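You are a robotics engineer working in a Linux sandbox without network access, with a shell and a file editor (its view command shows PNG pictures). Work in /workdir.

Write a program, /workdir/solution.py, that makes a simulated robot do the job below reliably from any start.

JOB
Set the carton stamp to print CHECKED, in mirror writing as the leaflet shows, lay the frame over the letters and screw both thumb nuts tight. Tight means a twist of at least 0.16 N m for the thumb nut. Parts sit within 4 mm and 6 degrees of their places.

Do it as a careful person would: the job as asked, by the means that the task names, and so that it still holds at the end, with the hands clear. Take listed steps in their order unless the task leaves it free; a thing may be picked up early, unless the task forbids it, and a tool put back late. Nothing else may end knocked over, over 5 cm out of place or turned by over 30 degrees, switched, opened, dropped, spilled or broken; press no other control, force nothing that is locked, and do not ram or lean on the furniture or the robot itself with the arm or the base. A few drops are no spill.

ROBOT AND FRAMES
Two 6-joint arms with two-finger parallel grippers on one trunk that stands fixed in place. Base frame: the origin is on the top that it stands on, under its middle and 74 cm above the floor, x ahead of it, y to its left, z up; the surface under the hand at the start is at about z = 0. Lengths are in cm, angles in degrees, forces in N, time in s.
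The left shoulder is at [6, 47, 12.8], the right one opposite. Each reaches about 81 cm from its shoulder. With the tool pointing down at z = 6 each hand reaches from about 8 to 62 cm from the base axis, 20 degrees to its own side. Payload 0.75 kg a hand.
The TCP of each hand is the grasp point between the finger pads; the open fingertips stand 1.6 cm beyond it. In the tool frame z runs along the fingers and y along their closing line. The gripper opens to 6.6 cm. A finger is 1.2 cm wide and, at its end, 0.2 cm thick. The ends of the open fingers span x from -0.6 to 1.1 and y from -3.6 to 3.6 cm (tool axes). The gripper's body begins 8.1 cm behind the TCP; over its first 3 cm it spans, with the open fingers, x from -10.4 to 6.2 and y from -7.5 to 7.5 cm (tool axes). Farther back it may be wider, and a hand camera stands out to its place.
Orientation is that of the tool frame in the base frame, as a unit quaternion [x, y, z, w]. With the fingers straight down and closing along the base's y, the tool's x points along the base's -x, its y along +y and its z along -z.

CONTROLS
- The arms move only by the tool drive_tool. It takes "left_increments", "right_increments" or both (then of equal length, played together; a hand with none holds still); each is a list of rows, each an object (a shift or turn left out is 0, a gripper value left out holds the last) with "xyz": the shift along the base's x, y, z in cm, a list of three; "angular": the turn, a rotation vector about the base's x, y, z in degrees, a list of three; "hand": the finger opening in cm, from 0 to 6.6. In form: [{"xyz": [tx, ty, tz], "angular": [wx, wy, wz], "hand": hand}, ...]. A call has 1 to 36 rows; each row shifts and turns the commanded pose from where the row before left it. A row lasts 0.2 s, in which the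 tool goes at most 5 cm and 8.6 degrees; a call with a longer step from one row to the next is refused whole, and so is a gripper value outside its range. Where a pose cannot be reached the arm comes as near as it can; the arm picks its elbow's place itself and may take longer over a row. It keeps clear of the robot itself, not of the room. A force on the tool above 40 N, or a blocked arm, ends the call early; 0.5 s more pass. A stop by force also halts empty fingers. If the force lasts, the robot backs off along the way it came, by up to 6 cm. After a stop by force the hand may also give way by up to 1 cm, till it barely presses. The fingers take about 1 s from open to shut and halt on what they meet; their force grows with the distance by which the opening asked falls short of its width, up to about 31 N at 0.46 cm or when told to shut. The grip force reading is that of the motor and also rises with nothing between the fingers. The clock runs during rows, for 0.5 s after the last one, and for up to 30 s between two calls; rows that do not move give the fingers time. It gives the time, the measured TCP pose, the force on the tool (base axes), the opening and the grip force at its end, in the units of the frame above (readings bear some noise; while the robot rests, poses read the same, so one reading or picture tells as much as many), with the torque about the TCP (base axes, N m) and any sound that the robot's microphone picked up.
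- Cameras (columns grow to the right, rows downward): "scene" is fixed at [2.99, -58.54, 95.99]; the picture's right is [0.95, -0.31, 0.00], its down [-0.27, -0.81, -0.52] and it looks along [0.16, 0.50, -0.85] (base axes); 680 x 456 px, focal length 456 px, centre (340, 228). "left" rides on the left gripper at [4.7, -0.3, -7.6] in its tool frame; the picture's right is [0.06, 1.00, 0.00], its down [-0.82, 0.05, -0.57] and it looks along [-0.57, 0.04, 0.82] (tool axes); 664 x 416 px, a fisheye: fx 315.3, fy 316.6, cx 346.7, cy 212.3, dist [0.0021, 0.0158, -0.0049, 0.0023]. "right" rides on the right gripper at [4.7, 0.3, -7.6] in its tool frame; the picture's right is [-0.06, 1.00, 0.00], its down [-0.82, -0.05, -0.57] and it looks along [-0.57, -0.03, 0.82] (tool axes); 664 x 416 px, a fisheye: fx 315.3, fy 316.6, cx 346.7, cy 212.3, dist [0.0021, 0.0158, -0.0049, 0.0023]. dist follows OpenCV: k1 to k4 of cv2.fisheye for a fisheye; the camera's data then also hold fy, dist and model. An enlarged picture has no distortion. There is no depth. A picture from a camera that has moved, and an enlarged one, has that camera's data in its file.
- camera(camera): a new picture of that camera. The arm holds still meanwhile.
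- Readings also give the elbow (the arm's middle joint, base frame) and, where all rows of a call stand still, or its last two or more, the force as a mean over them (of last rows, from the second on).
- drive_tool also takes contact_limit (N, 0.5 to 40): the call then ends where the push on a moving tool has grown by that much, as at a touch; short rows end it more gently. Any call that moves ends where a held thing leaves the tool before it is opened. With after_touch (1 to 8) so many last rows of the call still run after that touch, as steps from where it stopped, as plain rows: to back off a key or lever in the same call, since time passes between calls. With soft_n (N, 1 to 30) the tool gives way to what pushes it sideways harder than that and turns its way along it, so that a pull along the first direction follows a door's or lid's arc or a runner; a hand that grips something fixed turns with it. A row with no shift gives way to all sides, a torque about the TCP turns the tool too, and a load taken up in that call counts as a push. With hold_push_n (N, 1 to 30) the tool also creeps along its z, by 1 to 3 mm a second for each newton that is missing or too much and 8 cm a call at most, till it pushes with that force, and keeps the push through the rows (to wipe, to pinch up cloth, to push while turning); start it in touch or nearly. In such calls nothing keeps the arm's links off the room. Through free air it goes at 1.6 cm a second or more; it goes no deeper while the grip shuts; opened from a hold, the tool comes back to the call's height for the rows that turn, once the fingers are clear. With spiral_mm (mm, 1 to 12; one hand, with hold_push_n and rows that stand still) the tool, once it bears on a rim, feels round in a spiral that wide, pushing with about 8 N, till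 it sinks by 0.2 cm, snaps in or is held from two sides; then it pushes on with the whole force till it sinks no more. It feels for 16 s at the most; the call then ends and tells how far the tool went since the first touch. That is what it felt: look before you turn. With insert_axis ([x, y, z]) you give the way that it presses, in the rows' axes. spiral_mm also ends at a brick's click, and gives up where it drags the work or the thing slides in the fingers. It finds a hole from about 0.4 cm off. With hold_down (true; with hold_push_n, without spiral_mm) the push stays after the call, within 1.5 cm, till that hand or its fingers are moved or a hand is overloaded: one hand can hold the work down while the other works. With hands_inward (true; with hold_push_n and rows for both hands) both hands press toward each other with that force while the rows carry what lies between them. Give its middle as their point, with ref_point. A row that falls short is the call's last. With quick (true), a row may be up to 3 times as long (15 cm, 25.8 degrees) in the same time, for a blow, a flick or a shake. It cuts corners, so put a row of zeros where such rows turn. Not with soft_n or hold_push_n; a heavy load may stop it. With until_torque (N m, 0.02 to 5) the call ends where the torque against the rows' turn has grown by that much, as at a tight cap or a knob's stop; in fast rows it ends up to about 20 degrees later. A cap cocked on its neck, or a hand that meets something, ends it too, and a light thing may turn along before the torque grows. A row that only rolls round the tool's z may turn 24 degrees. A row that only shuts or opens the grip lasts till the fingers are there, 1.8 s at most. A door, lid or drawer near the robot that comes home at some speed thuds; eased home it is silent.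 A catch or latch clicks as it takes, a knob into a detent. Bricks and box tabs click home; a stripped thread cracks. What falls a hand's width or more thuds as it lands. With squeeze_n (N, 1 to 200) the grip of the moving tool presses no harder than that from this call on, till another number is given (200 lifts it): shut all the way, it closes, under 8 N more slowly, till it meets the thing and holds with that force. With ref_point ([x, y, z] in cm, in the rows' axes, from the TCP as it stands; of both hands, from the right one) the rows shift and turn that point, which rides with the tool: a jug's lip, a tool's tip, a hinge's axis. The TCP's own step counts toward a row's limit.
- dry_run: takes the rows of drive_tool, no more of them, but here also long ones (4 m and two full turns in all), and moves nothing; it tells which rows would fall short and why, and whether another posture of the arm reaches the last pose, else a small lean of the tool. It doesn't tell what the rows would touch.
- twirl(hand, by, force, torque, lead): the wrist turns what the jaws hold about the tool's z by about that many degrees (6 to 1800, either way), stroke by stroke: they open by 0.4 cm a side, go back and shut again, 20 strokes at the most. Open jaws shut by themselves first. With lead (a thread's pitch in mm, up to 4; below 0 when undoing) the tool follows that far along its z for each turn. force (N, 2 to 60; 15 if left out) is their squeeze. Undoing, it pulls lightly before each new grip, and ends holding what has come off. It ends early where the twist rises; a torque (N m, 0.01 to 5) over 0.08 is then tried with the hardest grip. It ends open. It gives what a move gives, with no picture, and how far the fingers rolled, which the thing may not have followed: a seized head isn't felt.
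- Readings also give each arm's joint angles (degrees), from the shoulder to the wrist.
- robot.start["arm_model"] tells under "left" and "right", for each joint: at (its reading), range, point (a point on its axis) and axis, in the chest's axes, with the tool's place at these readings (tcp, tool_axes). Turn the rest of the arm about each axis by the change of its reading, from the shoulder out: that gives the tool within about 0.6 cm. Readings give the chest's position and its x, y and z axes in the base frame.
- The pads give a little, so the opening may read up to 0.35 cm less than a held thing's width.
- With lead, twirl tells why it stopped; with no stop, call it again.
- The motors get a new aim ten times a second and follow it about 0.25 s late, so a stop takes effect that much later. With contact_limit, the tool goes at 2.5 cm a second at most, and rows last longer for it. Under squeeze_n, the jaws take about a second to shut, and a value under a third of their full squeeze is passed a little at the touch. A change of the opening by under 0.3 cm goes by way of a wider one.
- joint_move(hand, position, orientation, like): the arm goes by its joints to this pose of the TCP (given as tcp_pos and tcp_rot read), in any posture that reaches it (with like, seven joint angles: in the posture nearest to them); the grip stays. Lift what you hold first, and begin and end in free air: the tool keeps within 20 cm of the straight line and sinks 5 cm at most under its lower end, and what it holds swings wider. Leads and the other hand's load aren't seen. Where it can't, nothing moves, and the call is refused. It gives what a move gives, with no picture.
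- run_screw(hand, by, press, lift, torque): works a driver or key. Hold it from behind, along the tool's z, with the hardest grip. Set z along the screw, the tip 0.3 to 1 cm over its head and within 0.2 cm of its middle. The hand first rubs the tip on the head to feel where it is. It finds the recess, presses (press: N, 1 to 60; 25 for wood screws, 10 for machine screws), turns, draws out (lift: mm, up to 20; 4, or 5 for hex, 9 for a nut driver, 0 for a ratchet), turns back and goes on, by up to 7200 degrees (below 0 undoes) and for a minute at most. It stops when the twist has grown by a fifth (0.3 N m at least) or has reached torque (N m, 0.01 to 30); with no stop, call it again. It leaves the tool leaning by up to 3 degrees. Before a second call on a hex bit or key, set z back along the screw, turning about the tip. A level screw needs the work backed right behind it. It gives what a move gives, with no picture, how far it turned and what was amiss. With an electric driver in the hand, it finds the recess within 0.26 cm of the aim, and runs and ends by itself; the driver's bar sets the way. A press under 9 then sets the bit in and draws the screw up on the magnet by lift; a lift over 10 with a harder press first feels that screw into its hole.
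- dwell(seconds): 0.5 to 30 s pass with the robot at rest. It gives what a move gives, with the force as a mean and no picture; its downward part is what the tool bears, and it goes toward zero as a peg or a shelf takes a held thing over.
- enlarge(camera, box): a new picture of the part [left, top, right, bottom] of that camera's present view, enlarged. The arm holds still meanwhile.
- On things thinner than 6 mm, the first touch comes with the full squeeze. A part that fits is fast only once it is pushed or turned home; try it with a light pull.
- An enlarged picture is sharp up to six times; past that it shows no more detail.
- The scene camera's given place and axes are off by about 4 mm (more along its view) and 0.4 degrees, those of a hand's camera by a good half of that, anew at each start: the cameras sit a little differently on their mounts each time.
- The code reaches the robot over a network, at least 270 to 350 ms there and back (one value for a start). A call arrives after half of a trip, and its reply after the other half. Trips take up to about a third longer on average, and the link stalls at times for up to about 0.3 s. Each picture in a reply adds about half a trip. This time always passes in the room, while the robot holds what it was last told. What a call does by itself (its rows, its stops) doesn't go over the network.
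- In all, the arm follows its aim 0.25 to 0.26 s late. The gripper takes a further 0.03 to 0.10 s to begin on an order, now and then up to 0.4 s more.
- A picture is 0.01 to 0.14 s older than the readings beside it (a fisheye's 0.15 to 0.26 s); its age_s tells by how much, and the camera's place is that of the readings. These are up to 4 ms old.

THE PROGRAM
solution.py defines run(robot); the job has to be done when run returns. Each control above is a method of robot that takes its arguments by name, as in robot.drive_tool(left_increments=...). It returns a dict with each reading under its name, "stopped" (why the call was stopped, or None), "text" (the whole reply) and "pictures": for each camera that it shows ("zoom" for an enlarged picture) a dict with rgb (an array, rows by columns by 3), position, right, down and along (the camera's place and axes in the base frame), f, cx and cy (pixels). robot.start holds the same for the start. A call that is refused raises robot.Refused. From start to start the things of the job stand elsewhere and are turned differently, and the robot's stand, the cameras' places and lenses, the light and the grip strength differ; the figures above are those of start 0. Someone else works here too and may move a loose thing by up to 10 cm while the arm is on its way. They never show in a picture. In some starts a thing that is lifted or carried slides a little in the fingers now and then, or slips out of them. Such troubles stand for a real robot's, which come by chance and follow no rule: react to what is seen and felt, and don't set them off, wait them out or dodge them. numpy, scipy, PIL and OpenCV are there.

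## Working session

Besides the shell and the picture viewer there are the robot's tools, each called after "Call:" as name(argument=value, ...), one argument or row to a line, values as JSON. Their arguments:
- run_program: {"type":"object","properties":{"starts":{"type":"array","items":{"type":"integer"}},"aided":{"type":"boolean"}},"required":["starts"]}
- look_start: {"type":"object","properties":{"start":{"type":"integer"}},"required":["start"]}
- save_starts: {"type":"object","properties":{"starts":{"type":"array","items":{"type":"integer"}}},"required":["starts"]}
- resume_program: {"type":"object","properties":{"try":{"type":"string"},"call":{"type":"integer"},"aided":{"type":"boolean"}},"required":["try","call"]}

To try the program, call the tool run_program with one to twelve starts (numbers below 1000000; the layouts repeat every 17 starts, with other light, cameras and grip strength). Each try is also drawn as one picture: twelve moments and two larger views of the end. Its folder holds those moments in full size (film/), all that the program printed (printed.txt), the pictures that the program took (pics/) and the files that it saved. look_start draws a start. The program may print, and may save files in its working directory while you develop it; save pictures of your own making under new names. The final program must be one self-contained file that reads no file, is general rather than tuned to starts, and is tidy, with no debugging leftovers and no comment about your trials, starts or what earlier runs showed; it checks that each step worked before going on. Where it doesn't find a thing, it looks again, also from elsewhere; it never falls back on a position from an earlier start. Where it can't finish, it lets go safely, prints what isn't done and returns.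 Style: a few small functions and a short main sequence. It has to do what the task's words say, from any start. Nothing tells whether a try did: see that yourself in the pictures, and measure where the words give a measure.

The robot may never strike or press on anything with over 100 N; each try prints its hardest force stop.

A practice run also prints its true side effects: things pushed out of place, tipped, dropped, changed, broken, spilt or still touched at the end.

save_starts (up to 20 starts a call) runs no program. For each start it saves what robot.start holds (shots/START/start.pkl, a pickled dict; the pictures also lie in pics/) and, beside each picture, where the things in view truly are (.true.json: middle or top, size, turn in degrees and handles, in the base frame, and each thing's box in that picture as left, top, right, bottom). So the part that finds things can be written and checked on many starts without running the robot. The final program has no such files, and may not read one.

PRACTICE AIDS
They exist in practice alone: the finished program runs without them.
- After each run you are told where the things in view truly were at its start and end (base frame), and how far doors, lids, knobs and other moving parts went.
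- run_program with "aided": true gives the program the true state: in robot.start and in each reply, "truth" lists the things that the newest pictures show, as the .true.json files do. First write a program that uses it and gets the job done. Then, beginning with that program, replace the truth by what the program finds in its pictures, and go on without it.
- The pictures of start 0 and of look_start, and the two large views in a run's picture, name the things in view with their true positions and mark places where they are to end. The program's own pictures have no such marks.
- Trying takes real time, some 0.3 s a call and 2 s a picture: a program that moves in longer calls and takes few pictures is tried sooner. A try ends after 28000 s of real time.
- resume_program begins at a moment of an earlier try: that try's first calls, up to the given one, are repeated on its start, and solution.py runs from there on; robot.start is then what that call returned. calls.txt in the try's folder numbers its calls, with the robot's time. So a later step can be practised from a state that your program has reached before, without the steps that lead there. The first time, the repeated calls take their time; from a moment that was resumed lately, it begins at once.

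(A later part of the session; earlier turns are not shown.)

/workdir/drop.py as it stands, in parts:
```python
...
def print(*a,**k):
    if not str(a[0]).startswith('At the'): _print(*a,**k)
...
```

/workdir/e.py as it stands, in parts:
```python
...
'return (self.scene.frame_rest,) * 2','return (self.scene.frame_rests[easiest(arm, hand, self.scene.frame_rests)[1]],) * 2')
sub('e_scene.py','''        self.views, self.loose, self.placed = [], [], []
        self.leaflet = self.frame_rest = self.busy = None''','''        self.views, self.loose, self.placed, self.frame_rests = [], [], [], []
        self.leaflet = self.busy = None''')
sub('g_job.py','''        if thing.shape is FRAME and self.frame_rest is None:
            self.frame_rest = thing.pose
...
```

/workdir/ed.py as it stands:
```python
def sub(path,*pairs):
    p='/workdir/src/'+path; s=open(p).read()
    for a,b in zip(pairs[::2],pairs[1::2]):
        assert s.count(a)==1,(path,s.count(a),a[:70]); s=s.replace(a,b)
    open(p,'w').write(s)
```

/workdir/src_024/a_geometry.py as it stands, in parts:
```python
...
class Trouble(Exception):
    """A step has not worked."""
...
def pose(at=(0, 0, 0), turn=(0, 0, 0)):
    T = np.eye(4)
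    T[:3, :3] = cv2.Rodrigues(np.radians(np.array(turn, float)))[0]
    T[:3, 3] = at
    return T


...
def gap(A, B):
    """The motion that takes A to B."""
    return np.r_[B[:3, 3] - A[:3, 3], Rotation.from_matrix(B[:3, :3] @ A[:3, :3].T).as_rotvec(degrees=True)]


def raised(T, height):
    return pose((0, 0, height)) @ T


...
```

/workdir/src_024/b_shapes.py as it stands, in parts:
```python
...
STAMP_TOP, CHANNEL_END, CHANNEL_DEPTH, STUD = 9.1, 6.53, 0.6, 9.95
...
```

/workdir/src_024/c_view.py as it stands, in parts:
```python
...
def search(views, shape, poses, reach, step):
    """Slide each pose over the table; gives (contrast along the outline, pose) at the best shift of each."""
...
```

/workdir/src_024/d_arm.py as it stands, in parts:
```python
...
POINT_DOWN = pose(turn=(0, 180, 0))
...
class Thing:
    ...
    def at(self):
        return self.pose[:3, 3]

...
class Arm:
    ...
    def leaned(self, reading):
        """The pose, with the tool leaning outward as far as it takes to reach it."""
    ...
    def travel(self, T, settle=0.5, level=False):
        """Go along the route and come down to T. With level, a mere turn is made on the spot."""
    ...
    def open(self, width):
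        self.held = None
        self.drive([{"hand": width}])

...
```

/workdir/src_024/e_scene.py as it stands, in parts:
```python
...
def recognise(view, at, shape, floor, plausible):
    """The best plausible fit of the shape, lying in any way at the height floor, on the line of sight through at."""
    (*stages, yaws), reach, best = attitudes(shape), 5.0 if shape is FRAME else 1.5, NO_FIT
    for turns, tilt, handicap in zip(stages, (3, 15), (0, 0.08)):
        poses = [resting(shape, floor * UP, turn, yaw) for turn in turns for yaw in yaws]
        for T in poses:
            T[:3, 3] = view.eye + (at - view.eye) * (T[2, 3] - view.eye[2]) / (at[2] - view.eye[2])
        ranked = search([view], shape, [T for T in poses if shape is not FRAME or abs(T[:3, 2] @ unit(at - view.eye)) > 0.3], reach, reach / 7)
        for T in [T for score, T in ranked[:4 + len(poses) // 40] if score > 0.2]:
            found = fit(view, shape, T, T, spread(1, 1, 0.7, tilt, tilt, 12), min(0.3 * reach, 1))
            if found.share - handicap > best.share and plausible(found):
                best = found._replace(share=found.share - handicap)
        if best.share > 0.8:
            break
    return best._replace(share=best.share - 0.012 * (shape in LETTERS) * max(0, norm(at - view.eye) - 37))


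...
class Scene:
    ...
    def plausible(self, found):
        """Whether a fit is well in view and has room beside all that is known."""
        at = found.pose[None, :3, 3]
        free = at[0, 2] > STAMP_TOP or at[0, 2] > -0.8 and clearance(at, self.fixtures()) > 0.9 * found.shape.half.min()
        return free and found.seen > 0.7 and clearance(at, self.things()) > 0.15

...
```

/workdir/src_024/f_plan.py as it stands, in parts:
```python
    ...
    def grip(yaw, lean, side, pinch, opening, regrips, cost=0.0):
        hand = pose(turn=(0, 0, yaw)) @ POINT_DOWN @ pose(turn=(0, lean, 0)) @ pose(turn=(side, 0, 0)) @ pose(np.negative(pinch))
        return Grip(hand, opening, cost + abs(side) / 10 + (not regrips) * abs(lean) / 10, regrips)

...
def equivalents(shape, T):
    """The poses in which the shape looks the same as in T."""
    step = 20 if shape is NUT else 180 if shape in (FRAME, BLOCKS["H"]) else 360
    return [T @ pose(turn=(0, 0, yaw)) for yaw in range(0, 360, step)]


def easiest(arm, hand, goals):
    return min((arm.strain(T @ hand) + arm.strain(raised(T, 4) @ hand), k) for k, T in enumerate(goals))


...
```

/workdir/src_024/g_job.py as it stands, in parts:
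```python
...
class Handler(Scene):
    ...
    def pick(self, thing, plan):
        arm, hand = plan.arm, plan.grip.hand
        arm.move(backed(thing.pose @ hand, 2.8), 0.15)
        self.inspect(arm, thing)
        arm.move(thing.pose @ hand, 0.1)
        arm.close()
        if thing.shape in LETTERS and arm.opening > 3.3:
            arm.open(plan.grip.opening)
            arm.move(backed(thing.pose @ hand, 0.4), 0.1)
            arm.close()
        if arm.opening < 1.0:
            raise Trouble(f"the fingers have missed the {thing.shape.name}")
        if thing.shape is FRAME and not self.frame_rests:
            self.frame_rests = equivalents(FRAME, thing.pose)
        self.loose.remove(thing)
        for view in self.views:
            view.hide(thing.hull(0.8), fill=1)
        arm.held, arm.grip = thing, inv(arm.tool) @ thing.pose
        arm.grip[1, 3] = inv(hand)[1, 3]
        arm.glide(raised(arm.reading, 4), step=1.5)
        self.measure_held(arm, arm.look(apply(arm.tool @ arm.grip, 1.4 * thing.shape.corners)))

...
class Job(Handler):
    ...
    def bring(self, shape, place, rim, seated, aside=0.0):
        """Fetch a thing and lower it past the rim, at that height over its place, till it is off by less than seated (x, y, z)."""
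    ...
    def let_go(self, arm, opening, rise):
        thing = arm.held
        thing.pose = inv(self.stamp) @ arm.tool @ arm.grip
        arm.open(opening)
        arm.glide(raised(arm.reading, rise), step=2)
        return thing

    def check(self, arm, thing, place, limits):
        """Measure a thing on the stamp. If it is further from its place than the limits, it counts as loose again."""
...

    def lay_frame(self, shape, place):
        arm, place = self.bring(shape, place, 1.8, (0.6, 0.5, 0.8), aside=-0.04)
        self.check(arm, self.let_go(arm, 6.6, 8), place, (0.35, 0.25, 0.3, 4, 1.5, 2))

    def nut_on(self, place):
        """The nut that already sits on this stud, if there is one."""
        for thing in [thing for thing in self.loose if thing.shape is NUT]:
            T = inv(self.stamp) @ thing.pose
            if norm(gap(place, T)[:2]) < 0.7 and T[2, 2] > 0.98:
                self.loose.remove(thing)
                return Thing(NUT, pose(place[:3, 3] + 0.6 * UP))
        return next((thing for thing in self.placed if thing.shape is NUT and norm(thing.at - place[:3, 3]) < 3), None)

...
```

```bash
cd /workdir && grep -n "INJECT frame\|DROPPED frame" runs/023_start9/trace.txt runs/023_start6/trace.txt | cut -c1-250; L=$(grep -n "INJECT frame" runs/023_start9/trace.txt | tail -1 | cut -d: -f1); sed -n "$L,+60p" runs/023_start9/trace.txt | grep -v "measure \|reaches" | cut -c1-220
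```

```text
runs/023_start9/trace.txt:786: 908 1603.4 INJECT frame (30.04 -9.64 13.98 y-90.1 t178.7)
runs/023_start9/trace.txt:795: 915 1615.2 DROPPED frame[30.0, -10.4, 11.1] y-90.0 t2 | FOUND frame(29.83 -10.16 11.37 y89.8 t0.6)
runs/023_start9/trace.txt:818: 940 1674.4 INJECT frame (30.00 -9.00 14.20 y-90.2 t178.5)
runs/023_start9/trace.txt:826: 947 1686.1 DROPPED frame[29.9, -9.9, 9.3] y-90.0 t0 | FOUND
runs/023_start6/trace.txt:671: 722 1152.3 INJECT frame (30.71 -17.13 19.14 y97.9 t177.4)
runs/023_start6/trace.txt:677: 729 1164.0 DROPPED frame[41.8, -17.9, 1.0] y58.0 t175 | FOUND frame(42.29 -17.81 0.69 y59.0 t1.8)
runs/023_start6/trace.txt:698: 748 1197.0 INJECT frame (30.07 -15.60 14.83 y91.0 t167.2)
runs/023_start6/trace.txt:706: 755 1209.1 DROPPED frame[29.3, -14.9, 10.6] y-89.0 t150 | FOUND frame(29.43 -15.58 11.45 y91.1 t35.2)
runs/023_start6/trace.txt:723: 766 1255.1 DROPPED frame[29.3, -14.9, 10.6] y-89.0 t150 | FOUND frame(28.80 -14.85 11.92 y90.0 t54.1)
runs/023_start6/trace.txt:747: 786 1324.8 DROPPED frame[29.3, -14.9, 10.6] y-89.0 t150 | FOUND frame(29.35 -17.15 11.31 y90.6 t4.5)
runs/023_start6/trace.txt:770: 802 1398.6 DROPPED frame[29.3, -14.9, 10.6] y-89.0 t150 | FOUND
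 940 1674.4 INJECT frame (30.00 -9.00 14.20 y-90.2 t178.5)
 940 1674.4 ! sink injected slip
 940 1674.4 ! lay_frame injected slip
 940 1674.4 > recover  (0.00 0.00 0.20 y0.0 t0.0)
 947 1686.1   recognise  [ 30.97 -11.41   1.9 ] frame 0.80 <bound method Scene.plausible of <<run_path>.Job object at 0x7fbb6e68dfd0>> = nofit #945
 947 1686.1   recognise  [29.71 -2.87  1.9 ] frame 0.80 <bound method Scene.plausible of <<run_path>.Job object at 0x7fbb6e68dfd0>> = frame(33.64 -6.32 9.41 y86.6 t52.4) sh0.39 bl0.47 seen0.79 #947
 947 1686.1   recognise  [ 28.84 -11.47  11.  ] frame 9.90 <bound method Scene.plausible of <<run_path>.Job object at 0x7fbb6e68dfd0>> = frame(28.92 -9.29 12.16 y90.1 t51.2) sh0.58 bl0.66 seen0.88 #945
 947 1686.1   recognise  [29.6  -6.75 11.  ] frame 9.90 <bound method Scene.plausible of <<run_path>.Job object at 0x7fbb6e68dfd0>> = frame(29.77 -9.81 11.91 y90.6 t26.9) sh0.63 bl0.71 seen0.82 #947
 947 1686.1 DROPPED frame[29.9, -9.9, 9.3] y-90.0 t0 | FOUND
 947 1686.1 < recover  = None 
 947 1686.1 > lay_frame  frame (0.00 0.00 0.20 y0.0 t0.0)
 947 1686.1 > find  frame (0.00 0.00 0.20 y0.0 t0.0)
 974 1766.7   recognise  [30.48  0.68  1.9 ] frame 0.80 <bound method Scene.plausible of <<run_path>.Job object at 0x7fbb6e68dfd0>> = frame(29.58 -3.20 9.74 y89.8 t53.1) sh0.35 bl0.43 seen0.72 #960
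 974 1766.7   recognise  [31.03 -7.53  1.9 ] frame 0.80 <bound method Scene.plausible of <<run_path>.Job object at 0x7fbb6e68dfd0>> = nofit #974
 974 1766.7   recognise  [27.39 -8.48  1.9 ] frame 0.80 <bound method Scene.plausible of <<run_path>.Job object at 0x7fbb6e68dfd0>> = frame(30.42 -12.55 11.26 y64.6 t64.5) sh0.51 bl0.59 seen0.83 #960
 974 1766.7   recognise  [ 32.56 -13.53   1.9 ] frame 0.80 <bound method Scene.plausible of <<run_path>.Job object at 0x7fbb6e68dfd0>> = frame(27.08 -13.36 9.63 y92.1 t53.3) sh0.41 bl0.49 seen0.95 #960
 974 1766.7   recognise  [ 35.3 -20.9   1.9] frame 0.80 <bound method Scene.plausible of <<run_path>.Job object at 0x7fbb6e68dfd0>> = frame(35.07 -15.60 3.19 y92.6 t63.7) sh0.46 bl0.54 seen0.83 #960
 974 1766.7   recognise  [30.05 -3.06 11.  ] frame 9.90 <bound method Scene.plausible of <<run_path>.Job object at 0x7fbb6e68dfd0>> = frame(29.96 -9.00 11.40 y90.5 t19.0) sh0.75 bl0.83 seen1.00 #974
 974 1766.7   read_letter  [ 29.95 -23.43   2.7 ] = C(29.88 -23.70 1.33 y152.4 t0.4) sh0.73 bl0.72 seen1.00 #960
 974 1766.7   read_letter  [31.02  3.46  2.7 ] = C(30.99 4.06 1.32 y-32.0 t0.5) sh0.70 bl0.55 seen1.00 #974
 974 1766.7   read_letter  [28.56  3.96  2.7 ] = C(28.84 4.46 1.38 y-157.6 t0.7) sh0.75 bl0.57 seen1.00 #974
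 974 1766.7   read_letter  [12.49 39.88  2.7 ] = A(13.28 39.82 1.34 y89.5 t0.3) sh0.00 bl0.19 seen0.90 #974
 974 1766.7   read_letter  [26.66 -4.28 11.8 ] = E(27.61 -5.31 10.38 y-0.8 t0.3) sh0.00 bl0.22 seen0.61 #960
 974 1766.7   read_letter  [ 31.41 -20.83  11.8 ] = A(32.02 -20.26 10.48 y-108.7 t0.3) sh0.00 bl0.28 seen1.00 #960
 974 1766.7   survey  [[8 6 60] [28 4 90] [40 14 120] [44 36 0] [27 38 0] [9 26 150]] = True A(36.16 10.99 1.61 y-91.5 t0.8) nut(21.55 -27.81 0.10 y80.2 t1.9) nut(23.07 -37.64 0.11 y-179.6 t0.8) frame(29.96 -9.00 11.40 y
 974 1766.7 < find  = frame(29.96 -9.00 11.40 y90.5 t19.0) 
 974 1766.7 > approach  frame(29.96 -9.00 11.40 y90.5 t19.0) (0.00 0.00 0.20 y0.0 t0.0)
 978 1807.3   move right (32.63 -9.46 19.15 y90.5 t161.0) 0.80 = None n0 miss [ 0.01  0.27  0.69  1.1  -0.14 -0.08] F [-2.3, -2.9, -1.9]
 979 1807.3   recognise  [29.96 -9.   11.4 ] frame 10.08 <function Scene.identify.<locals>.<lambda> at 0x7fbb6a5dee80> = frame(29.64 -9.86 8.98 y89.8 t1.2) sh0.81 bl0.81 seen0.81 #979
 979 1807.3   inspect  right frame(29.96 -9.00 11.40 y90.5 t19.0) = None #979
 980 1807.3 < approach  = Pick(0.31 right hand(-0.28 0.00 1.20 y-0.0 t180.0) True) 
 982 1812.7   move right (29.60 -10.12 12.92 y89.9 t179.9) 0.15 = None n2 miss [ 0.   -0.01 -0.12  0.02  0.07 -0.19] F [2.2, 2.8, -0.1]
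 983 1812.7   recognise  [29.6  -9.84  8.92] frame 8.71 <function Scene.identify.<locals>.<lambda> at 0x7fbb6a651ee0> = frame(29.80 -9.86 9.28 y90.4 t0.4) sh0.58 bl0.58 seen0.74 #983
 983 1812.7   inspect  right frame(29.60 -9.84 8.92 y89.9 t0.1) = None #983
 986 1827.3   move right (29.80 -10.11 10.47 y90.4 t179.9) 0.10 = None n3 miss [-0.05 -0.01  0.02  0.11 -0.17 -0.04] F [-1.0, -2.3, -0.1]
 987 1829.1   close right = None w 5.54
 989 1830.6   measure_held  right  = None #989 sh0.49 grip [ 0.18 -0.05  1.22 -0.22  0.55  0.05]
 993 1841.5   move right (29.85 -9.78 15.32 y-90.1 t179.4) 0.50 = None n2 miss [-0.03 -0.01 -0.02  0.02  0.3  -0.23] F [2.6, 3.5, -4.1]
 994 1841.5   measure_held  right  = None #994 sh0.52 grip [ 0.1  -0.05  1.23 -0.14  0.4   0.1 ]
 994 1841.5 ! observe the stamp is not seen where it should be
 994 1841.5 ! lay_frame the stamp is not seen where it should be
 994 1841.5 > recover  (0.00 0.00 0.20 y0.0 t0.0)
 994 1841.5 > set_down  right (0.00 0.00 0.20 y0.0 t0.0)
 998 1856.2 STOPPED drive_tool stopped in row 9 (right hand): the force on the tool passed its limit at 42 N (the readings are from after the stop); the commanded pose is now the measured one
 999 1857.2 ! move something is in the hand's way
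 999 1857.2 ! set_down something is in the hand's way
 999 1857.2 ! recover something is in the hand's way
 999 1857.2 > recover  (0.00 0.00 0.20 y0.0 t0.0)
 999 1857.2 > set_down  right (0.00 0.00 0.20 y0.0 t0.0)
1002 1861.4 ! move something is in the hand's way
1002 1861.4 ! set_down something is in the hand's way
1002 1861.4 ! recover something is in the hand's way
1002 1861.4 > recover  (0.00 0.00 0.20 y0.0 t0.0)
1002 1861.4 > set_down  right (0.00 0.00 0.20 y0.0 t0.0)
1004 1864.9 STOPPED drive_tool stopped in row 3 (right hand): the force on the tool changed by as much as was asked; the commanded pose now lies on the row's line, as far along as the tool got
```

```bash
cd /workdir && L=$(grep -n "INJECT frame" runs/023_start6/trace.txt | tail -1 | cut -d: -f1); sed -n "$L,+70p" runs/023_start6/trace.txt | grep -v "measure \|reaches" | cut -c1-220
```

```text
 748 1197.0 INJECT frame (30.07 -15.60 14.83 y91.0 t167.2)
 748 1197.0 ! sink injected slip
 748 1197.0 ! lay_frame injected slip
 748 1197.0 > recover  (0.00 0.00 0.20 y0.0 t0.0)
 755 1209.1   recognise  [ 31.09 -13.8    1.9 ] frame 0.80 <bound method Scene.plausible of <<run_path>.Job object at 0x7fc39becdfd0>> = frame(30.15 -21.77 10.78 y113.4 t46.7) sh0.33 bl0.41 seen1.00 #753
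 755 1209.1   recognise  [28.98 -8.14  1.9 ] frame 0.80 <bound method Scene.plausible of <<run_path>.Job object at 0x7fc39becdfd0>> = frame(29.68 -8.48 10.16 y88.0 t36.3) sh0.39 bl0.47 seen1.00 #755
 755 1209.1   recognise  [ 29.07 -15.22  11.  ] frame 9.90 <bound method Scene.plausible of <<run_path>.Job object at 0x7fc39becdfd0>> = frame(28.93 -20.80 19.65 y135.9 t69.9) sh0.68 bl0.76 seen0.97 #753
 755 1209.1   recognise  [ 28.92 -12.4   11.  ] frame 9.90 <bound method Scene.plausible of <<run_path>.Job object at 0x7fc39becdfd0>> = frame(29.43 -15.58 11.45 y91.1 t35.2) sh0.78 bl0.86 seen0.84 #755
 755 1209.1 DROPPED frame[29.3, -14.9, 10.6] y-89.0 t150 | FOUND frame(29.43 -15.58 11.45 y91.1 t35.2)
 755 1209.1 < recover  = None 
 755 1209.1 > lay_frame  frame (0.00 0.00 0.20 y0.0 t0.0)
 755 1209.1 > find  frame (0.00 0.00 0.20 y0.0 t0.0)
 755 1209.1 < find  = frame(29.43 -15.58 11.45 y91.1 t35.2) 
 755 1209.1 > approach  frame(29.43 -15.58 11.45 y91.1 t35.2) (0.00 0.00 0.20 y0.0 t0.0)
 758 1242.9   move right (24.71 -15.08 18.14 y-88.9 t144.8) 0.80 = None n0 miss [ 0.03 -0.1  -0.4  -0.1   0.28 -0.47] F [-0.3, 0.5, 0.5]
 759 1242.9   inspect  right frame(29.43 -15.58 11.45 y91.1 t35.2) = None #759
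 759 1242.9 ! approach the frame is out of reach
 759 1242.9 ! lay_frame the frame is out of reach
 759 1242.9 > recover  (0.00 0.00 0.20 y0.0 t0.0)
 766 1255.1   recognise  [29.54 -8.8   1.9 ] frame 0.80 <bound method Scene.plausible of <<run_path>.Job object at 0x7fc39becdfd0>> = frame(29.43 -8.54 9.29 y86.2 t37.2) sh0.47 bl0.55 seen0.72 #766
 766 1255.1   recognise  [ 32.67 -22.25   1.9 ] frame 0.80 <bound method Scene.plausible of <<run_path>.Job object at 0x7fc39becdfd0>> = frame(29.88 -21.83 9.51 y109.5 t67.1) sh0.41 bl0.49 seen0.88 #764
 766 1255.1   recognise  [ 28.01 -12.73  11.  ] frame 9.90 <bound method Scene.plausible of <<run_path>.Job object at 0x7fc39becdfd0>> = nofit #766
 766 1255.1   recognise  [ 28.41 -21.1   11.  ] frame 9.90 <bound method Scene.plausible of <<run_path>.Job object at 0x7fc39becdfd0>> = frame(28.80 -14.85 11.92 y90.0 t54.1) sh0.80 bl0.88 seen0.73 #764
 766 1255.1   read_letter  [ 31.86 -22.03  11.8 ] = E(31.26 -21.09 10.50 y-1.7 t1.2) sh0.00 bl0.32 seen0.75 #766
 766 1255.1 DROPPED frame[29.3, -14.9, 10.6] y-89.0 t150 | FOUND frame(28.80 -14.85 11.92 y90.0 t54.1)
 766 1255.1 < recover  = None 
 766 1255.1 > lay_frame  frame (0.00 0.00 0.20 y0.0 t0.0)
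 766 1255.1 > find  frame (0.00 0.00 0.20 y0.0 t0.0)
 766 1255.1 < find  = frame(28.80 -14.85 11.92 y90.0 t54.1) 
 766 1255.1 > approach  frame(28.80 -14.85 11.92 y90.0 t54.1) (0.00 0.00 0.20 y0.0 t0.0)
 770 1290.8   move right (21.92 -14.36 16.90 y-90.0 t125.9) 0.80 = None n1 miss [ 0.02  0.06 -0.02  0.48  0.3   0.02] F [-0.1, 0.4, 0.1]
 771 1290.8   recognise  [ 28.8  -14.85  11.92] frame 9.22 <function Scene.identify.<locals>.<lambda> at 0x7fc393f1cd60> = frame(30.62 -16.18 10.29 y88.7 t29.9) sh0.79 bl0.87 seen0.73 #771
 771 1290.8   inspect  right frame(28.80 -14.85 11.92 y90.0 t54.1) = None #771
 774 1306.3   move right (29.40 -24.82 19.23 y-1.2 t174.9) 0.80 = None n0 miss [ 0.05 -0.11 -0.02  0.05 -0.32  0.96] F [-0.5, -0.9, -0.6]
 775 1306.3   inspect  right frame(30.62 -16.18 10.29 y88.7 t29.9) = None #775
 778 1312.6   move right (24.78 -14.95 17.69 y-88.3 t147.2) 0.80 = None n0 miss [-0.05  0.27 -0.36  1.23 -0.18  0.  ] F [-1.1, -1.4, 0.0]
 779 1312.6   inspect  right frame(29.39 -15.20 10.55 y91.7 t32.8) = None #779
 779 1312.6 ! approach the frame is out of reach
 779 1312.6 ! lay_frame the frame is out of reach
 779 1312.6 > recover  (0.00 0.00 0.20 y0.0 t0.0)
 786 1324.8   recognise  [29.59 -8.97  1.9 ] frame 0.80 <bound method Scene.plausible of <<run_path>.Job object at 0x7fc39becdfd0>> = nofit #786
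 786 1324.8   recognise  [ 32.82 -22.81   1.9 ] frame 0.80 <bound method Scene.plausible of <<run_path>.Job object at 0x7fc39becdfd0>> = frame(36.35 -18.55 0.80 y91.1 t0.8) sh0.35 bl0.35 seen0.90 #784
 786 1324.8   recognise  [ 28.06 -12.9   11.  ] frame 9.90 <bound method Scene.plausible of <<run_path>.Job object at 0x7fc39becdfd0>> = frame(28.41 -11.91 15.35 y95.1 t26.3) sh0.42 bl0.50 seen0.70 #786
 786 1324.8   recognise  [ 28.56 -21.55  11.  ] frame 9.90 <bound method Scene.plausible of <<run_path>.Job object at 0x7fc39becdfd0>> = frame(29.35 -17.15 11.31 y90.6 t4.5) sh0.72 bl0.72 seen0.80 #784
 786 1324.8   read_letter  [28.67 -5.27 11.8 ] = A(28.30 -5.82 10.47 y-46.9 t0.3) sh0.00 bl0.28 seen0.85 #786
 786 1324.8 DROPPED frame[29.3, -14.9, 10.6] y-89.0 t150 | FOUND frame(29.35 -17.15 11.31 y90.6 t4.5)
 786 1324.8 < recover  = None 
 786 1324.8 > lay_frame  frame (0.00 0.00 0.20 y0.0 t0.0)
 786 1324.8 > find  frame (0.00 0.00 0.20 y0.0 t0.0)
 786 1324.8 < find  = frame(29.35 -17.15 11.31 y90.6 t4.5) 
 786 1324.8 > approach  frame(29.35 -17.15 11.31 y90.6 t4.5) (0.00 0.00 0.20 y0.0 t0.0)
 789 1362.6   move right (28.70 -17.28 19.79 y90.6 t175.5) 0.80 = None n0 miss [ 0.33 -0.05 -0.16  0.74 -0.8  -0.58] F [0.0, -0.4, 0.7]
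 790 1362.6   recognise  [ 29.35 -17.15  11.31] frame 10.70 <function Scene.identify.<locals>.<lambda> at 0x7fc393e01d00> = frame(29.80 -16.00 19.31 y105.5 t76.7) sh0.68 bl0.76 seen0.76 #790
 790 1362.6   inspect  right frame(29.35 -17.15 11.31 y90.6 t4.5) = None #790
 793 1379.0   move right (37.53 -25.90 18.21 y-141.5 t126.9) 0.80 = None n0 miss [ 0.1   0.17  0.07  0.79 -1.47  0.25] F [-2.5, -0.5, 0.1]
 794 1379.0   recognise  [ 29.8  -16.    19.31] frame 9.56 <function Scene.identify.<locals>.<lambda> at 0x7fc393e01d00> = nofit #794
 795 1379.0   read_letter  [ 31.89 -27.78   2.7 ] = C(31.67 -28.25 1.29 y29.8 t0.3) sh0.69 bl0.46 seen1.00 #795
 795 1379.0 ! inspect the frame is not where it was seen
 795 1379.0 ! approach the frame is not where it was seen
 795 1379.0 ! lay_frame the frame is not where it was seen
 795 1379.0 > recover  (0.00 0.00 0.20 y0.0 t0.0)
 802 1398.6   recognise  [ 28.01 -21.08   1.9 ] frame 0.80 <bound method Scene.plausible of <<run_path>.Job object at 0x7fc39becdfd0>> = frame(29.71 -19.27 11.30 y86.7 t63.1) sh0.35 bl0.43 seen0.75 #802
 802 1398.6   read_letter  [ 30.64 -28.29   2.7 ] = C(30.66 -28.41 1.27 y152.4 t0.2) sh0.71 bl0.54 seen1.00 #802
 802 1398.6   read_letter  [ 34.36 -26.87   2.7 ] = C(33.28 -26.35 1.33 y42.6 t0.5) sh0.00 bl0.14 seen1.00 #802
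 802 1398.6   read_letter  [31.25 -8.72 11.8 ] = A(31.67 -7.44 10.52 y20.2 t0.0) sh0.00 bl0.16 seen0.75 #800
```

```bash
cd /workdir && python3 - <<'EOF'
from ed import sub
sub('g_job.py',
'''        if arm.opening < 1.0:
            raise Trouble(f"the fingers have missed the {thing.shape.name}")
''','''        if not 1.0 < arm.opening < 5.35:
            arm.open(plan.grip.opening)
            raise Trouble(f"the fingers have missed the {thing.shape.name}")
''',
'''    def lay_frame(self, shape, place):
        arm, place = self.bring(shape, place, 1.8, (0.6, 0.5, 0.8), aside=-0.04)
        self.check(arm, self.let_go(arm, 6.6, 8), place, (0.35, 0.25, 0.3, 4, 1.5, 2))
''','''    def lay_frame(self, shape, place):
        """A frame that isn't on the table is first looked for in its place, as it may have dropped there."""
        limits = 0.35, 0.25, 0.3, 4, 1.5, 2
        if not any(thing.shape is shape and thing.at[2] < STAMP_TOP - 1 for thing in self.loose):
            self.loose = [thing for thing in self.loose if thing.shape is not shape]
            arm, lookouts = self.busy, [raised(T, 9) for T in equivalents(shape, self.stamp @ place)]
            arm.travel(arm.leaned(lookouts[easiest(arm, POINT_DOWN, lookouts)[1]] @ POINT_DOWN))
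            with contextlib.suppress(Trouble):
                return self.check(arm, Thing(shape, place), place, limits)
        arm, place = self.bring(shape, place, 1.8, (0.6, 0.5, 0.8), aside=-0.04)
        self.check(arm, self.let_go(arm, 6.6, 8), place, limits)
''')
sub('e_scene.py',
'''            if found.share - handicap > best.share and plausible(found):
''','''            if found.share - handicap > best.share and abs(gap(T, found.pose)[2]) < 3.5 and plausible(found):
''')
EOF
grep -h "recognise" runs/02[0-3]*/trace.txt runs/019*/trace.txt | python3 -c "
import sys,re
for l in sys.stdin:
    m=re.search(r'\] (\w+) ([-\d.]+) .*= (\w+)\(([-\d.]+) ([-\d.]+) ([-\d.]+) y([-\d.]+) t([\d.]+)\) sh([\d.]+)',l)
    if m and float(m[9])>0.66 and abs(float(m[6])-float(m[2]))>3.0: print(m[1],m[2],m[4],m[5],m[6],m[8],m[9])
"
```

```text
frame 0.80 30.02 -10.19 9.79 3.8 0.89
frame 0.80 29.98 -10.17 9.85 4.2 0.89
frame 0.80 30.22 -12.09 9.84 19.4 0.89
frame 0.80 29.47 -11.45 9.12 10.8 0.85
frame 9.90 28.93 -20.80 19.65 69.9 0.68
frame 10.70 29.80 -16.00 19.31 76.7 0.68
frame 9.90 28.59 -17.20 13.91 51.0 0.70
```

```bash
cd /workdir && python3 - <<'EOF'
from ed import sub
sub('e_scene.py',
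'''abs(gap(T, found.pose)[2]) < 3.5 and plausible(found):''','''found.pose[2, 3] < STAMP_TOP + 4.5 and plausible(found):''')
EOF
python3 build.py
```

```text
1438 lines
```

Call:
run_program(
  starts=[45,46,49,51,52,53,54,55],
)

```text
start 45: the program ran to its end; ended at 1463 s after 850 calls; force stops 0; side effects: none; picture: runs/024_start45/film.png
truly, at the start (base frame, cm): letter d block middle [45.4, 27.6, 1.3], turned -98.0 degrees; letter e block middle [37.6, 2.5, 1.3], turned -79.0 degrees; letter k block middle [41.8, 46.8, 1.3], turned 117.0 degrees; letter c block middle [45.1, 19.4, 1.3], turned -41.0 degrees; letter e block middle [31.8, 45.4, 1.3], turned 108.0 degrees; letter h block middle [41.6, 13.0, 1.3], turned 18.0 degrees; letter c block middle [14.9, 9.0, 1.3], turned 70.0 degrees; type frame middle [37.4, -31.8, 1.6], turned -60.0 degrees; thumb nut middle [17.4, -38.1, 0.6], turned 98.0 degrees; thumb nut middle [45.2, -16.2, 0.6], turned 176.0 degrees; type tray middle [33.0, 29.5, 0.5], turned -90.0 degrees; letter a block middle [36.3, 21.7, 1.7], turned -92.0 degrees; frame rest middle [37.4, -31.8, 0.7], turned -60.0 degrees; carton stamp middle [30.0, 0.0, 5.8], turned -90.0 degrees
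truly, at the end (base frame, cm): letter d block middle [29.9, 5.6, 9.8], turned -90.0 degrees; letter e block middle [30.0, -1.5, 9.8], turned -90.0 degrees; letter k block middle [30.0, 2.0, 9.8], turned -90.0 degrees; letter c block middle [30.0, -5.5, 9.8], turned -90.0 degrees; letter e block middle [29.9, 3.8, 9.8], turned -90.0 degrees; letter h block middle [30.0, -3.4, 9.8], turned 90.0 degrees; letter c block middle [30.0, 0.2, 9.8], turned -90.0 degrees; type frame middle [30.0, 0.1, 9.3], turned -90.0 degrees; thumb nut middle [30.0, 10.0, 10.1], turned -4.0 degrees; thumb nut middle [30.0, -9.9, 10.1], turned 113.0 degrees; type tray middle [33.0, 29.5, 0.5], turned -90.0 degrees; frame rest middle [37.4, -31.8, 0.7], turned -60.0 degrees; letter a block middle [36.3, 21.7, 1.7], turned -92.0 degrees
Done.
calls 850 pics 129 sim 1463 real 1925 cpu 169 troubles 0

start 46: the program ran to its end; ended at 1624 s after 947 calls; force stops 0; side effects: none; picture: runs/024_start46/film.png
truly, at the start (base frame, cm): letter d block middle [44.4, -8.2, 1.3], turned -176.0 degrees; letter e block middle [21.0, 36.4, 1.3], turned 69.0 degrees; letter k block middle [53.1, 16.2, 1.3], turned -107.0 degrees; letter c block middle [49.6, 29.9, 1.3], turned -27.0 degrees; letter e block middle [13.7, 25.4, 1.3], turned -34.0 degrees; letter h block middle [9.0, 12.3, 1.3], turned -125.0 degrees; letter c block middle [48.9, -2.4, 1.3], turned 128.0 degrees; type frame middle [39.3, -35.3, 1.6], turned -96.0 degrees; thumb nut middle [30.8, -30.0, 0.6], turned 36.0 degrees; thumb nut middle [50.3, -38.2, 0.6], turned -5.0 degrees; carton stamp middle [30.0, -10.0, 5.8], turned -90.0 degrees; letter a block middle [36.3, 11.7, 1.7], turned -92.0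 degrees; type tray middle [33.0, 19.5, 0.5], turned -90.0 degrees; frame rest middle [39.3, -35.3, 0.7], turned -96.0 degrees; stamp leaflet middle [63.8, -8.7, 13.3], turned -93.0 degrees
truly, at the end (base frame, cm): letter d block middle [30.0, -4.6, 9.8], turned -90.0 degrees; letter e block middle [30.0, -11.7, 9.8], turned -90.0 degrees; letter k block middle [30.0, -8.1, 9.8], turned -90.0 degrees; letter c block middle [29.9, -15.5, 9.8], turned -90.0 degrees; letter e block middle [30.0, -6.4, 9.8], turned -90.0 degrees; letter h block middle [30.0, -13.5, 9.8], turned -90.0 degrees; letter c block middle [30.0, -10.0, 9.8], turned -90.0 degrees; type frame middle [29.9, -10.1, 9.3], turned -90.0 degrees; thumb nut middle [30.0, -0.1, 10.1], turned -90.0 degrees; thumb nut middle [30.0, -20.0, 10.1], turned 7.0 degrees; frame rest middle [39.3, -35.3, 0.7], turned -96.0 degrees; type tray middle [33.0, 19.5, 0.5], turned -90.0 degrees; carton stamp middle [30.0, -10.0, 5.8], turned -90.0 degrees; letter a block middle [36.3, 11.7, 1.7], turned -92.0 degrees
Done.
calls 947 pics 148 sim 1624 real 2078 cpu 171 troubles 0

start 49: the program ran to its end; ended at 1567 s after 891 calls; force stops 0; side effects: none; picture: runs/024_start49/film.png
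truly, at the start (base frame, cm): letter d block middle [43.4, 17.0, 1.3], turned -136.0 degrees; letter e block middle [23.3, 20.4, 1.7], turned 4.0 degrees; letter k block middle [34.0, -0.6, 1.3], turned 7.0 degrees; letter c block middle [24.4, 13.2, 1.7], turned 53.0 degrees; letter e block middle [19.5, 33.3, 1.3], turned 85.0 degrees; letter h block middle [9.7, -12.9, 1.3], turned -117.0 degrees; letter c block middle [16.2, 4.5, 1.3], turned -42.0 degrees; type frame middle [31.7, -46.2, 1.6], turned -72.0 degrees; thumb nut middle [11.7, -21.0, 0.6], turned -39.0 degrees; thumb nut middle [35.8, -17.2, 0.6], turned -150.0 degrees; carton stamp middle [25.0, -15.0, 5.8], turned -90.0 degrees; type tray middle [28.0, 14.5, 0.5], turned -90.0 degrees; letter a block middle [31.3, 6.7, 1.7], turned -92.0 degrees; stamp leaflet middle [57.1, -11.2, 13.3], turned -83.0 degrees; frame rest middle [31.7, -46.2, 0.7], turned -72.0 degrees
truly, at the end (base frame, cm): letter d block middle [25.0, -9.5, 9.8], turned -90.0 degrees; letter e block middle [25.0, -16.7, 9.8], turned -90.0 degrees; letter k block middle [25.0, -13.2, 9.8], turned -90.0 degrees; letter c block middle [25.0, -20.5, 9.8], turned -90.0 degrees; letter e block middle [25.0, -11.4, 9.8], turned -90.0 degrees; letter h block middle [25.0, -18.6, 9.8], turned 90.0 degrees; letter c block middle [25.0, -15.0, 9.8], turned -90.0 degrees; type frame middle [25.0, -14.9, 9.3], turned 90.0 degrees; thumb nut middle [25.0, -24.9, 10.1], turned 59.0 degrees; thumb nut middle [25.0, -5.1, 10.1], turned -8.0 degrees; frame rest middle [31.7, -46.2, 0.7], turned -72.0 degrees; carton stamp middle [25.0, -15.0, 5.8], turned -90.0 degrees; type tray middle [28.0, 14.5, 0.5], turned -90.0 degrees; letter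 a block middle [31.3, 6.7, 1.7], turned -92.0 degrees
Done.
calls 891 pics 142 sim 1566 real 2036 cpu 156 troubles 0

start 51: the program ran to its end; ended at 2223 s after 1189 calls; force stops 0; side effects: none; picture: runs/024_start51/film.png
truly, at the start (base frame, cm): letter d block middle [9.0, -1.6, 1.3], turned 136.0 degrees; letter e block middle [32.2, 29.2, 1.7], turned 8.0 degrees; letter k block middle [17.6, 30.2, 1.3], turned 49.0 degrees; letter c block middle [20.9, 7.5, 1.3], turned -122.0 degrees; letter e block middle [55.9, 12.6, 1.3], turned -31.0 degrees; letter h block middle [40.9, 2.5, 1.3], turned 78.0 degrees; letter c block middle [31.7, 19.2, 1.7], turned 32.0 degrees; type frame middle [37.8, -36.4, 1.6], turned -108.0 degrees; thumb nut middle [41.3, -18.3, 0.6], turned 40.0 degrees; thumb nut middle [21.7, -45.3, 0.6], turned 53.0 degrees; carton stamp middle [30.0, -10.0, 5.8], turned -90.0 degrees; type tray middle [34.7, 20.8, 0.5], turned -89.0 degrees; letter a block middle [38.1, 13.0, 1.7], turned -91.0 degrees; stamp leaflet middle [58.4, -15.5, 13.3], turned -87.0 degrees; frame rest middle [37.8, -36.4, 0.7], turned -108.0 degrees
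truly, at the end (base frame, cm): letter d block middle [29.9, -4.5, 9.8], turned -90.0 degrees; letter e block middle [29.9, -6.3, 9.8], turned -90.0 degrees; letter k block middle [29.9, -8.1, 9.8], turned -90.0 degrees; letter c block middle [29.9, -9.9, 9.8], turned -90.0 degrees; letter e block middle [29.9, -11.6, 9.8], turned -90.0 degrees; letter h block middle [29.9, -13.5, 9.8], turned -90.0 degrees; letter c block middle [29.9, -15.4, 9.8], turned -90.0 degrees; type frame middle [29.9, -10.1, 9.3], turned -90.0 degrees; thumb nut middle [12.6, -9.7, 0.6], turned 39.0 degrees; thumb nut middle [30.0, -20.0, 10.1], turned -136.0 degrees; frame rest middle [37.8, -36.4, 0.7], turned -108.0 degrees; type tray middle [34.7, 20.8, 0.5], turned -89.0 degrees; carton stamp middle [30.0, -10.1, 5.8], turned -90.0 degrees; letter a block middle [38.1, 13.0, 1.7], turned -91.0 degrees
At the D: the D is not where it was seen.
At the E: the E is not where it was seen.
At the nut: the nut has slipped out of the fingers.
At the nut: the nut has slipped out of the fingers.
At the nut: the nut is upside down.
At the nut: the nut has slipped out of the fingers.
At the nut: the nut is upside down.
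At the nut: the nut has slipped out of the fingers.
At the nut: the nut is upside down.
At the nut: the nut has slipped out of the fingers.
Not done: nut
calls 1189 pics 197 sim 2223 real 2962 cpu 578 troubles 10

start 52: the program ran to its end; ended at 1453 s after 841 calls; force stops 0; side effects: none; picture: runs/024_start52/film.png
truly, at the start (base frame, cm): letter d block middle [13.5, -7.6, 1.3], turned -77.0 degrees; letter e block middle [51.5, 11.7, 1.3], turned -37.0 degrees; letter k block middle [42.4, 6.6, 1.3], turned -109.0 degrees; letter c block middle [6.2, -7.3, 1.3], turned -138.0 degrees; letter e block middle [36.3, -1.7, 1.3], turned 17.0 degrees; letter h block middle [35.7, -19.7, 1.3], turned 55.0 degrees; letter c block middle [25.8, 34.2, 1.3], turned 74.0 degrees; type frame middle [27.3, -49.3, 1.6], turned -66.0 degrees; thumb nut middle [13.3, -25.9, 0.6], turned 8.0 degrees; thumb nut middle [38.6, -25.3, 0.6], turned 28.0 degrees; carton stamp middle [25.0, -15.0, 5.8], turned -90.0 degrees; letter a block middle [31.3, 6.7, 1.7], turned -92.0 degrees; type tray middle [28.0, 14.5, 0.5], turned -90.0 degrees; stamp leaflet middle [57.9, -13.8, 13.3], turned -91.0 degrees; frame rest middle [27.3, -49.3, 0.7], turned -66.0 degrees
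truly, at the end (base frame, cm): letter d block middle [25.0, -9.5, 9.8], turned -90.0 degrees; letter e block middle [25.0, -16.7, 9.8], turned -90.0 degrees; letter k block middle [25.0, -13.1, 9.8], turned -90.0 degrees; letter c block middle [25.0, -14.9, 9.8], turned -90.0 degrees; letter e block middle [25.0, -11.3, 9.8], turned -90.0 degrees; letter h block middle [25.0, -18.5, 9.8], turned -90.0 degrees; letter c block middle [25.0, -20.4, 9.8], turned -90.0 degrees; type frame middle [25.0, -15.1, 9.3], turned 90.0 degrees; thumb nut middle [25.0, -5.1, 10.1], turned 108.0 degrees; thumb nut middle [25.0, -25.0, 10.1], turned 46.0 degrees; frame rest middle [27.3, -49.3, 0.7], turned -66.0 degrees; carton stamp middle [25.0, -15.0, 5.8], turned -90.0 degrees; type tray middle [28.0, 14.5, 0.5], turned -90.0 degrees; letter a block middle [31.3, 6.7, 1.7], turned -92.0 degrees
At the frame: the frame has slipped out of the fingers.
Done.
calls 841 pics 136 sim 1453 real 1963 cpu 173 troubles 1

start 53: the program ran to its end; ended at 1689 s after 930 calls; force stops 0; side effects: none; picture: runs/024_start53/film.png
truly, at the start (base frame, cm): letter d block middle [11.4, 27.9, 1.3], turned -92.0 degrees; letter e block middle [36.8, 24.8, 1.7], turned 25.0 degrees; letter k block middle [40.6, -0.3, 1.3], turned 70.0 degrees; letter c block middle [45.5, 27.6, 1.3], turned 174.0 degrees; letter e block middle [15.7, -2.1, 1.3], turned -72.0 degrees; letter h block middle [22.5, 16.8, 1.3], turned 12.0 degrees; letter c block middle [37.1, 16.1, 1.7], turned 95.0 degrees; type frame middle [40.9, -39.4, 1.6], turned -72.0 degrees; thumb nut middle [10.9, -18.3, 0.6], turned 169.0 degrees; thumb nut middle [38.6, -5.7, 0.6], turned -78.0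 degrees; carton stamp middle [30.0, -10.0, 5.8], turned -90.0 degrees; letter a block middle [36.8, 11.2, 1.7], turned -93.0 degrees; type tray middle [33.6, 19.1, 0.5], turned -91.0 degrees; stamp leaflet middle [62.5, -8.3, 13.3], turned -99.0 degrees; frame rest middle [40.9, -39.4, 0.7], turned -72.0 degrees
truly, at the end (base frame, cm): letter d block middle [29.9, -4.7, 9.8], turned -90.0 degrees; letter e block middle [29.9, -11.9, 9.8], turned -90.0 degrees; letter k block middle [29.9, -8.3, 9.8], turned -90.0 degrees; letter c block middle [29.9, -10.2, 9.8], turned -90.0 degrees; letter e block middle [29.9, -6.5, 9.8], turned -90.0 degrees; letter h block middle [30.0, -13.7, 9.8], turned 90.0 degrees; letter c block middle [29.9, -15.7, 9.8], turned -90.0 degrees; type frame middle [29.9, -10.1, 9.3], turned 90.0 degrees; thumb nut middle [30.0, -20.0, 10.1], turned 4.0 degrees; thumb nut middle [30.0, -0.1, 10.1], turned 128.0 degrees; frame rest middle [40.9, -39.4, 0.7], turned -72.0 degrees; type tray middle [33.6, 19.1, 0.5], turned -91.0 degrees; carton stamp middle [30.0, -10.0, 5.8], turned -90.0 degrees; letter a block middle [36.8, 11.2, 1.7], turned -93.0 degrees
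At the D: the D is not where it was seen.
Done.
calls 930 pics 151 sim 1689 real 2159 cpu 226 troubles 1

start 54: the program ran to its end; ended at 1698 s after 954 calls; force stops 0; side effects: none; picture: runs/024_start54/film.png
truly, at the start (base frame, cm): letter d block middle [26.3, 26.1, 1.7], turned -53.0 degrees; letter e block middle [29.2, -7.0, 1.3], turned -131.0 degrees; letter k block middle [8.4, -1.4, 1.3], turned 6.0 degrees; letter c block middle [4.1, 7.9, 1.3], turned -162.0 degrees; letter e block middle [32.8, 11.0, 1.3], turned 65.0 degrees; letter h block middle [32.3, 2.3, 1.3], turned -162.0 degrees; letter c block middle [18.1, 39.4, 1.3], turned 39.0 degrees; type frame middle [24.0, -42.9, 1.6], turned -126.0 degrees; thumb nut middle [9.1, -32.5, 0.6], turned -34.0 degrees; thumb nut middle [-1.3, -31.6, 0.6], turned 91.0 degrees; carton stamp middle [20.0, -10.0, 5.8], turned -90.0 degrees; stamp leaflet middle [50.0, -1.9, 13.3], turned -102.0 degrees; letter a block middle [26.3, 11.7, 1.7], turned -92.0 degrees; type tray middle [23.0, 19.5, 0.5], turned -90.0 degrees
truly, at the end (base frame, cm): letter d block middle [19.9, -4.5, 9.8], turned -90.0 degrees; letter e block middle [20.0, -11.6, 9.8], turned -90.0 degrees; letter k block middle [20.0, -8.1, 9.8], turned -90.0 degrees; letter c block middle [19.9, -9.9, 9.8], turned -90.0 degrees; letter e block middle [19.9, -6.3, 9.8], turned -90.0 degrees; letter h block middle [20.0, -13.5, 9.8], turned -90.0 degrees; letter c block middle [20.0, -15.6, 9.8], turned -90.0 degrees; type frame middle [19.9, -10.1, 9.3], turned -90.0 degrees; thumb nut middle [20.0, -19.9, 10.1], turned -155.0 degrees; thumb nut middle [20.0, -0.1, 10.1], turned 154.0 degrees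; frame rest middle [24.0, -42.9, 0.7], turned -126.0 degrees; type tray middle [22.9, 19.5, 0.5], turned -90.0 degrees; carton stamp middle [20.0, -10.0, 5.8], turned -90.0 degrees; letter a block middle [26.2, 11.7, 1.7], turned -92.0 degrees
At the nut: the nut is not where it was seen.
At the nut: the nut has slipped out of the fingers.
Done.
calls 954 pics 168 sim 1698 real 2199 cpu 220 troubles 2

start 55: the program ran to its end; ended at 1398 s after 808 calls; force stops 0; side effects: none; picture: runs/024_start55/film.png
truly, at the start (base frame, cm): letter d block middle [-0.4, 16.5, 1.3], turned 162.0 degrees; letter e block middle [10.6, 8.6, 1.3], turned 58.0 degrees; letter k block middle [19.2, 27.8, 1.7], turned 31.0 degrees; letter c block middle [30.1, 16.2, 1.3], turned -130.0 degrees; letter e block middle [35.7, 23.0, 1.3], turned 41.0 degrees; letter h block middle [28.8, 5.3, 1.3], turned 51.0 degrees; letter c block middle [36.0, 14.8, 1.3], turned -54.0 degrees; type frame middle [29.5, -26.1, 1.6], turned -64.0 degrees; thumb nut middle [17.0, -37.0, 0.6], turned 178.0 degrees; thumb nut middle [3.0, -20.6, 0.6], turned -154.0 degrees; carton stamp middle [20.0, 0.0, 5.8], turned -90.0 degrees; stamp leaflet middle [52.6, 0.5, 13.3], turned -90.0 degrees; letter a block middle [24.0, 25.6, 1.7], turned -99.0 degrees; type tray middle [21.7, 33.7, 0.5], turned -97.0 degrees; frame rest middle [29.5, -26.1, 0.7], turned -64.0 degrees
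truly, at the end (base frame, cm): letter d block middle [20.1, 5.6, 10.2], turned -90.0 degrees; letter e block middle [20.0, -1.6, 10.5], turned -90.0 degrees; letter k block middle [20.0, 2.0, 10.4], turned -90.0 degrees; letter c block middle [20.0, -5.4, 10.7], turned -90.0 degrees; letter e block middle [20.0, 3.7, 10.3], turned -90.0 degrees; letter h block middle [20.0, -3.4, 10.6], turned -90.0 degrees; letter c block middle [20.0, 0.1, 10.4], turned -90.0 degrees; type frame middle [20.0, 0.0, 9.9], turned -90.0 degrees; thumb nut middle [17.0, -37.0, 0.6], turned 178.0 degrees; thumb nut middle [32.8, -0.4, 0.6], turned -124.0 degrees; type tray middle [21.7, 33.7, 0.5], turned -97.0 degrees; letter a block middle [24.0, 25.6, 1.7], turned -99.0 degrees; frame rest middle [29.5, -26.1, 0.7], turned -64.0 degrees
At the nut: the stamp is not seen where it should be.
At the nut: the stamp is not seen where it should be.
At the nut: the stamp is not seen where it should be.
At the nut: the stamp is not seen where it should be.
At the nut: the stamp is not seen where it should be.
At the nut: the stamp is not seen where it should be.
At the nut: the stamp is not seen where it should be.
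At the nut: the stamp is not seen where it should be.
Not done: nut, nut
calls 808 pics 155 sim 1398 real 1982 cpu 340 troubles 8
```

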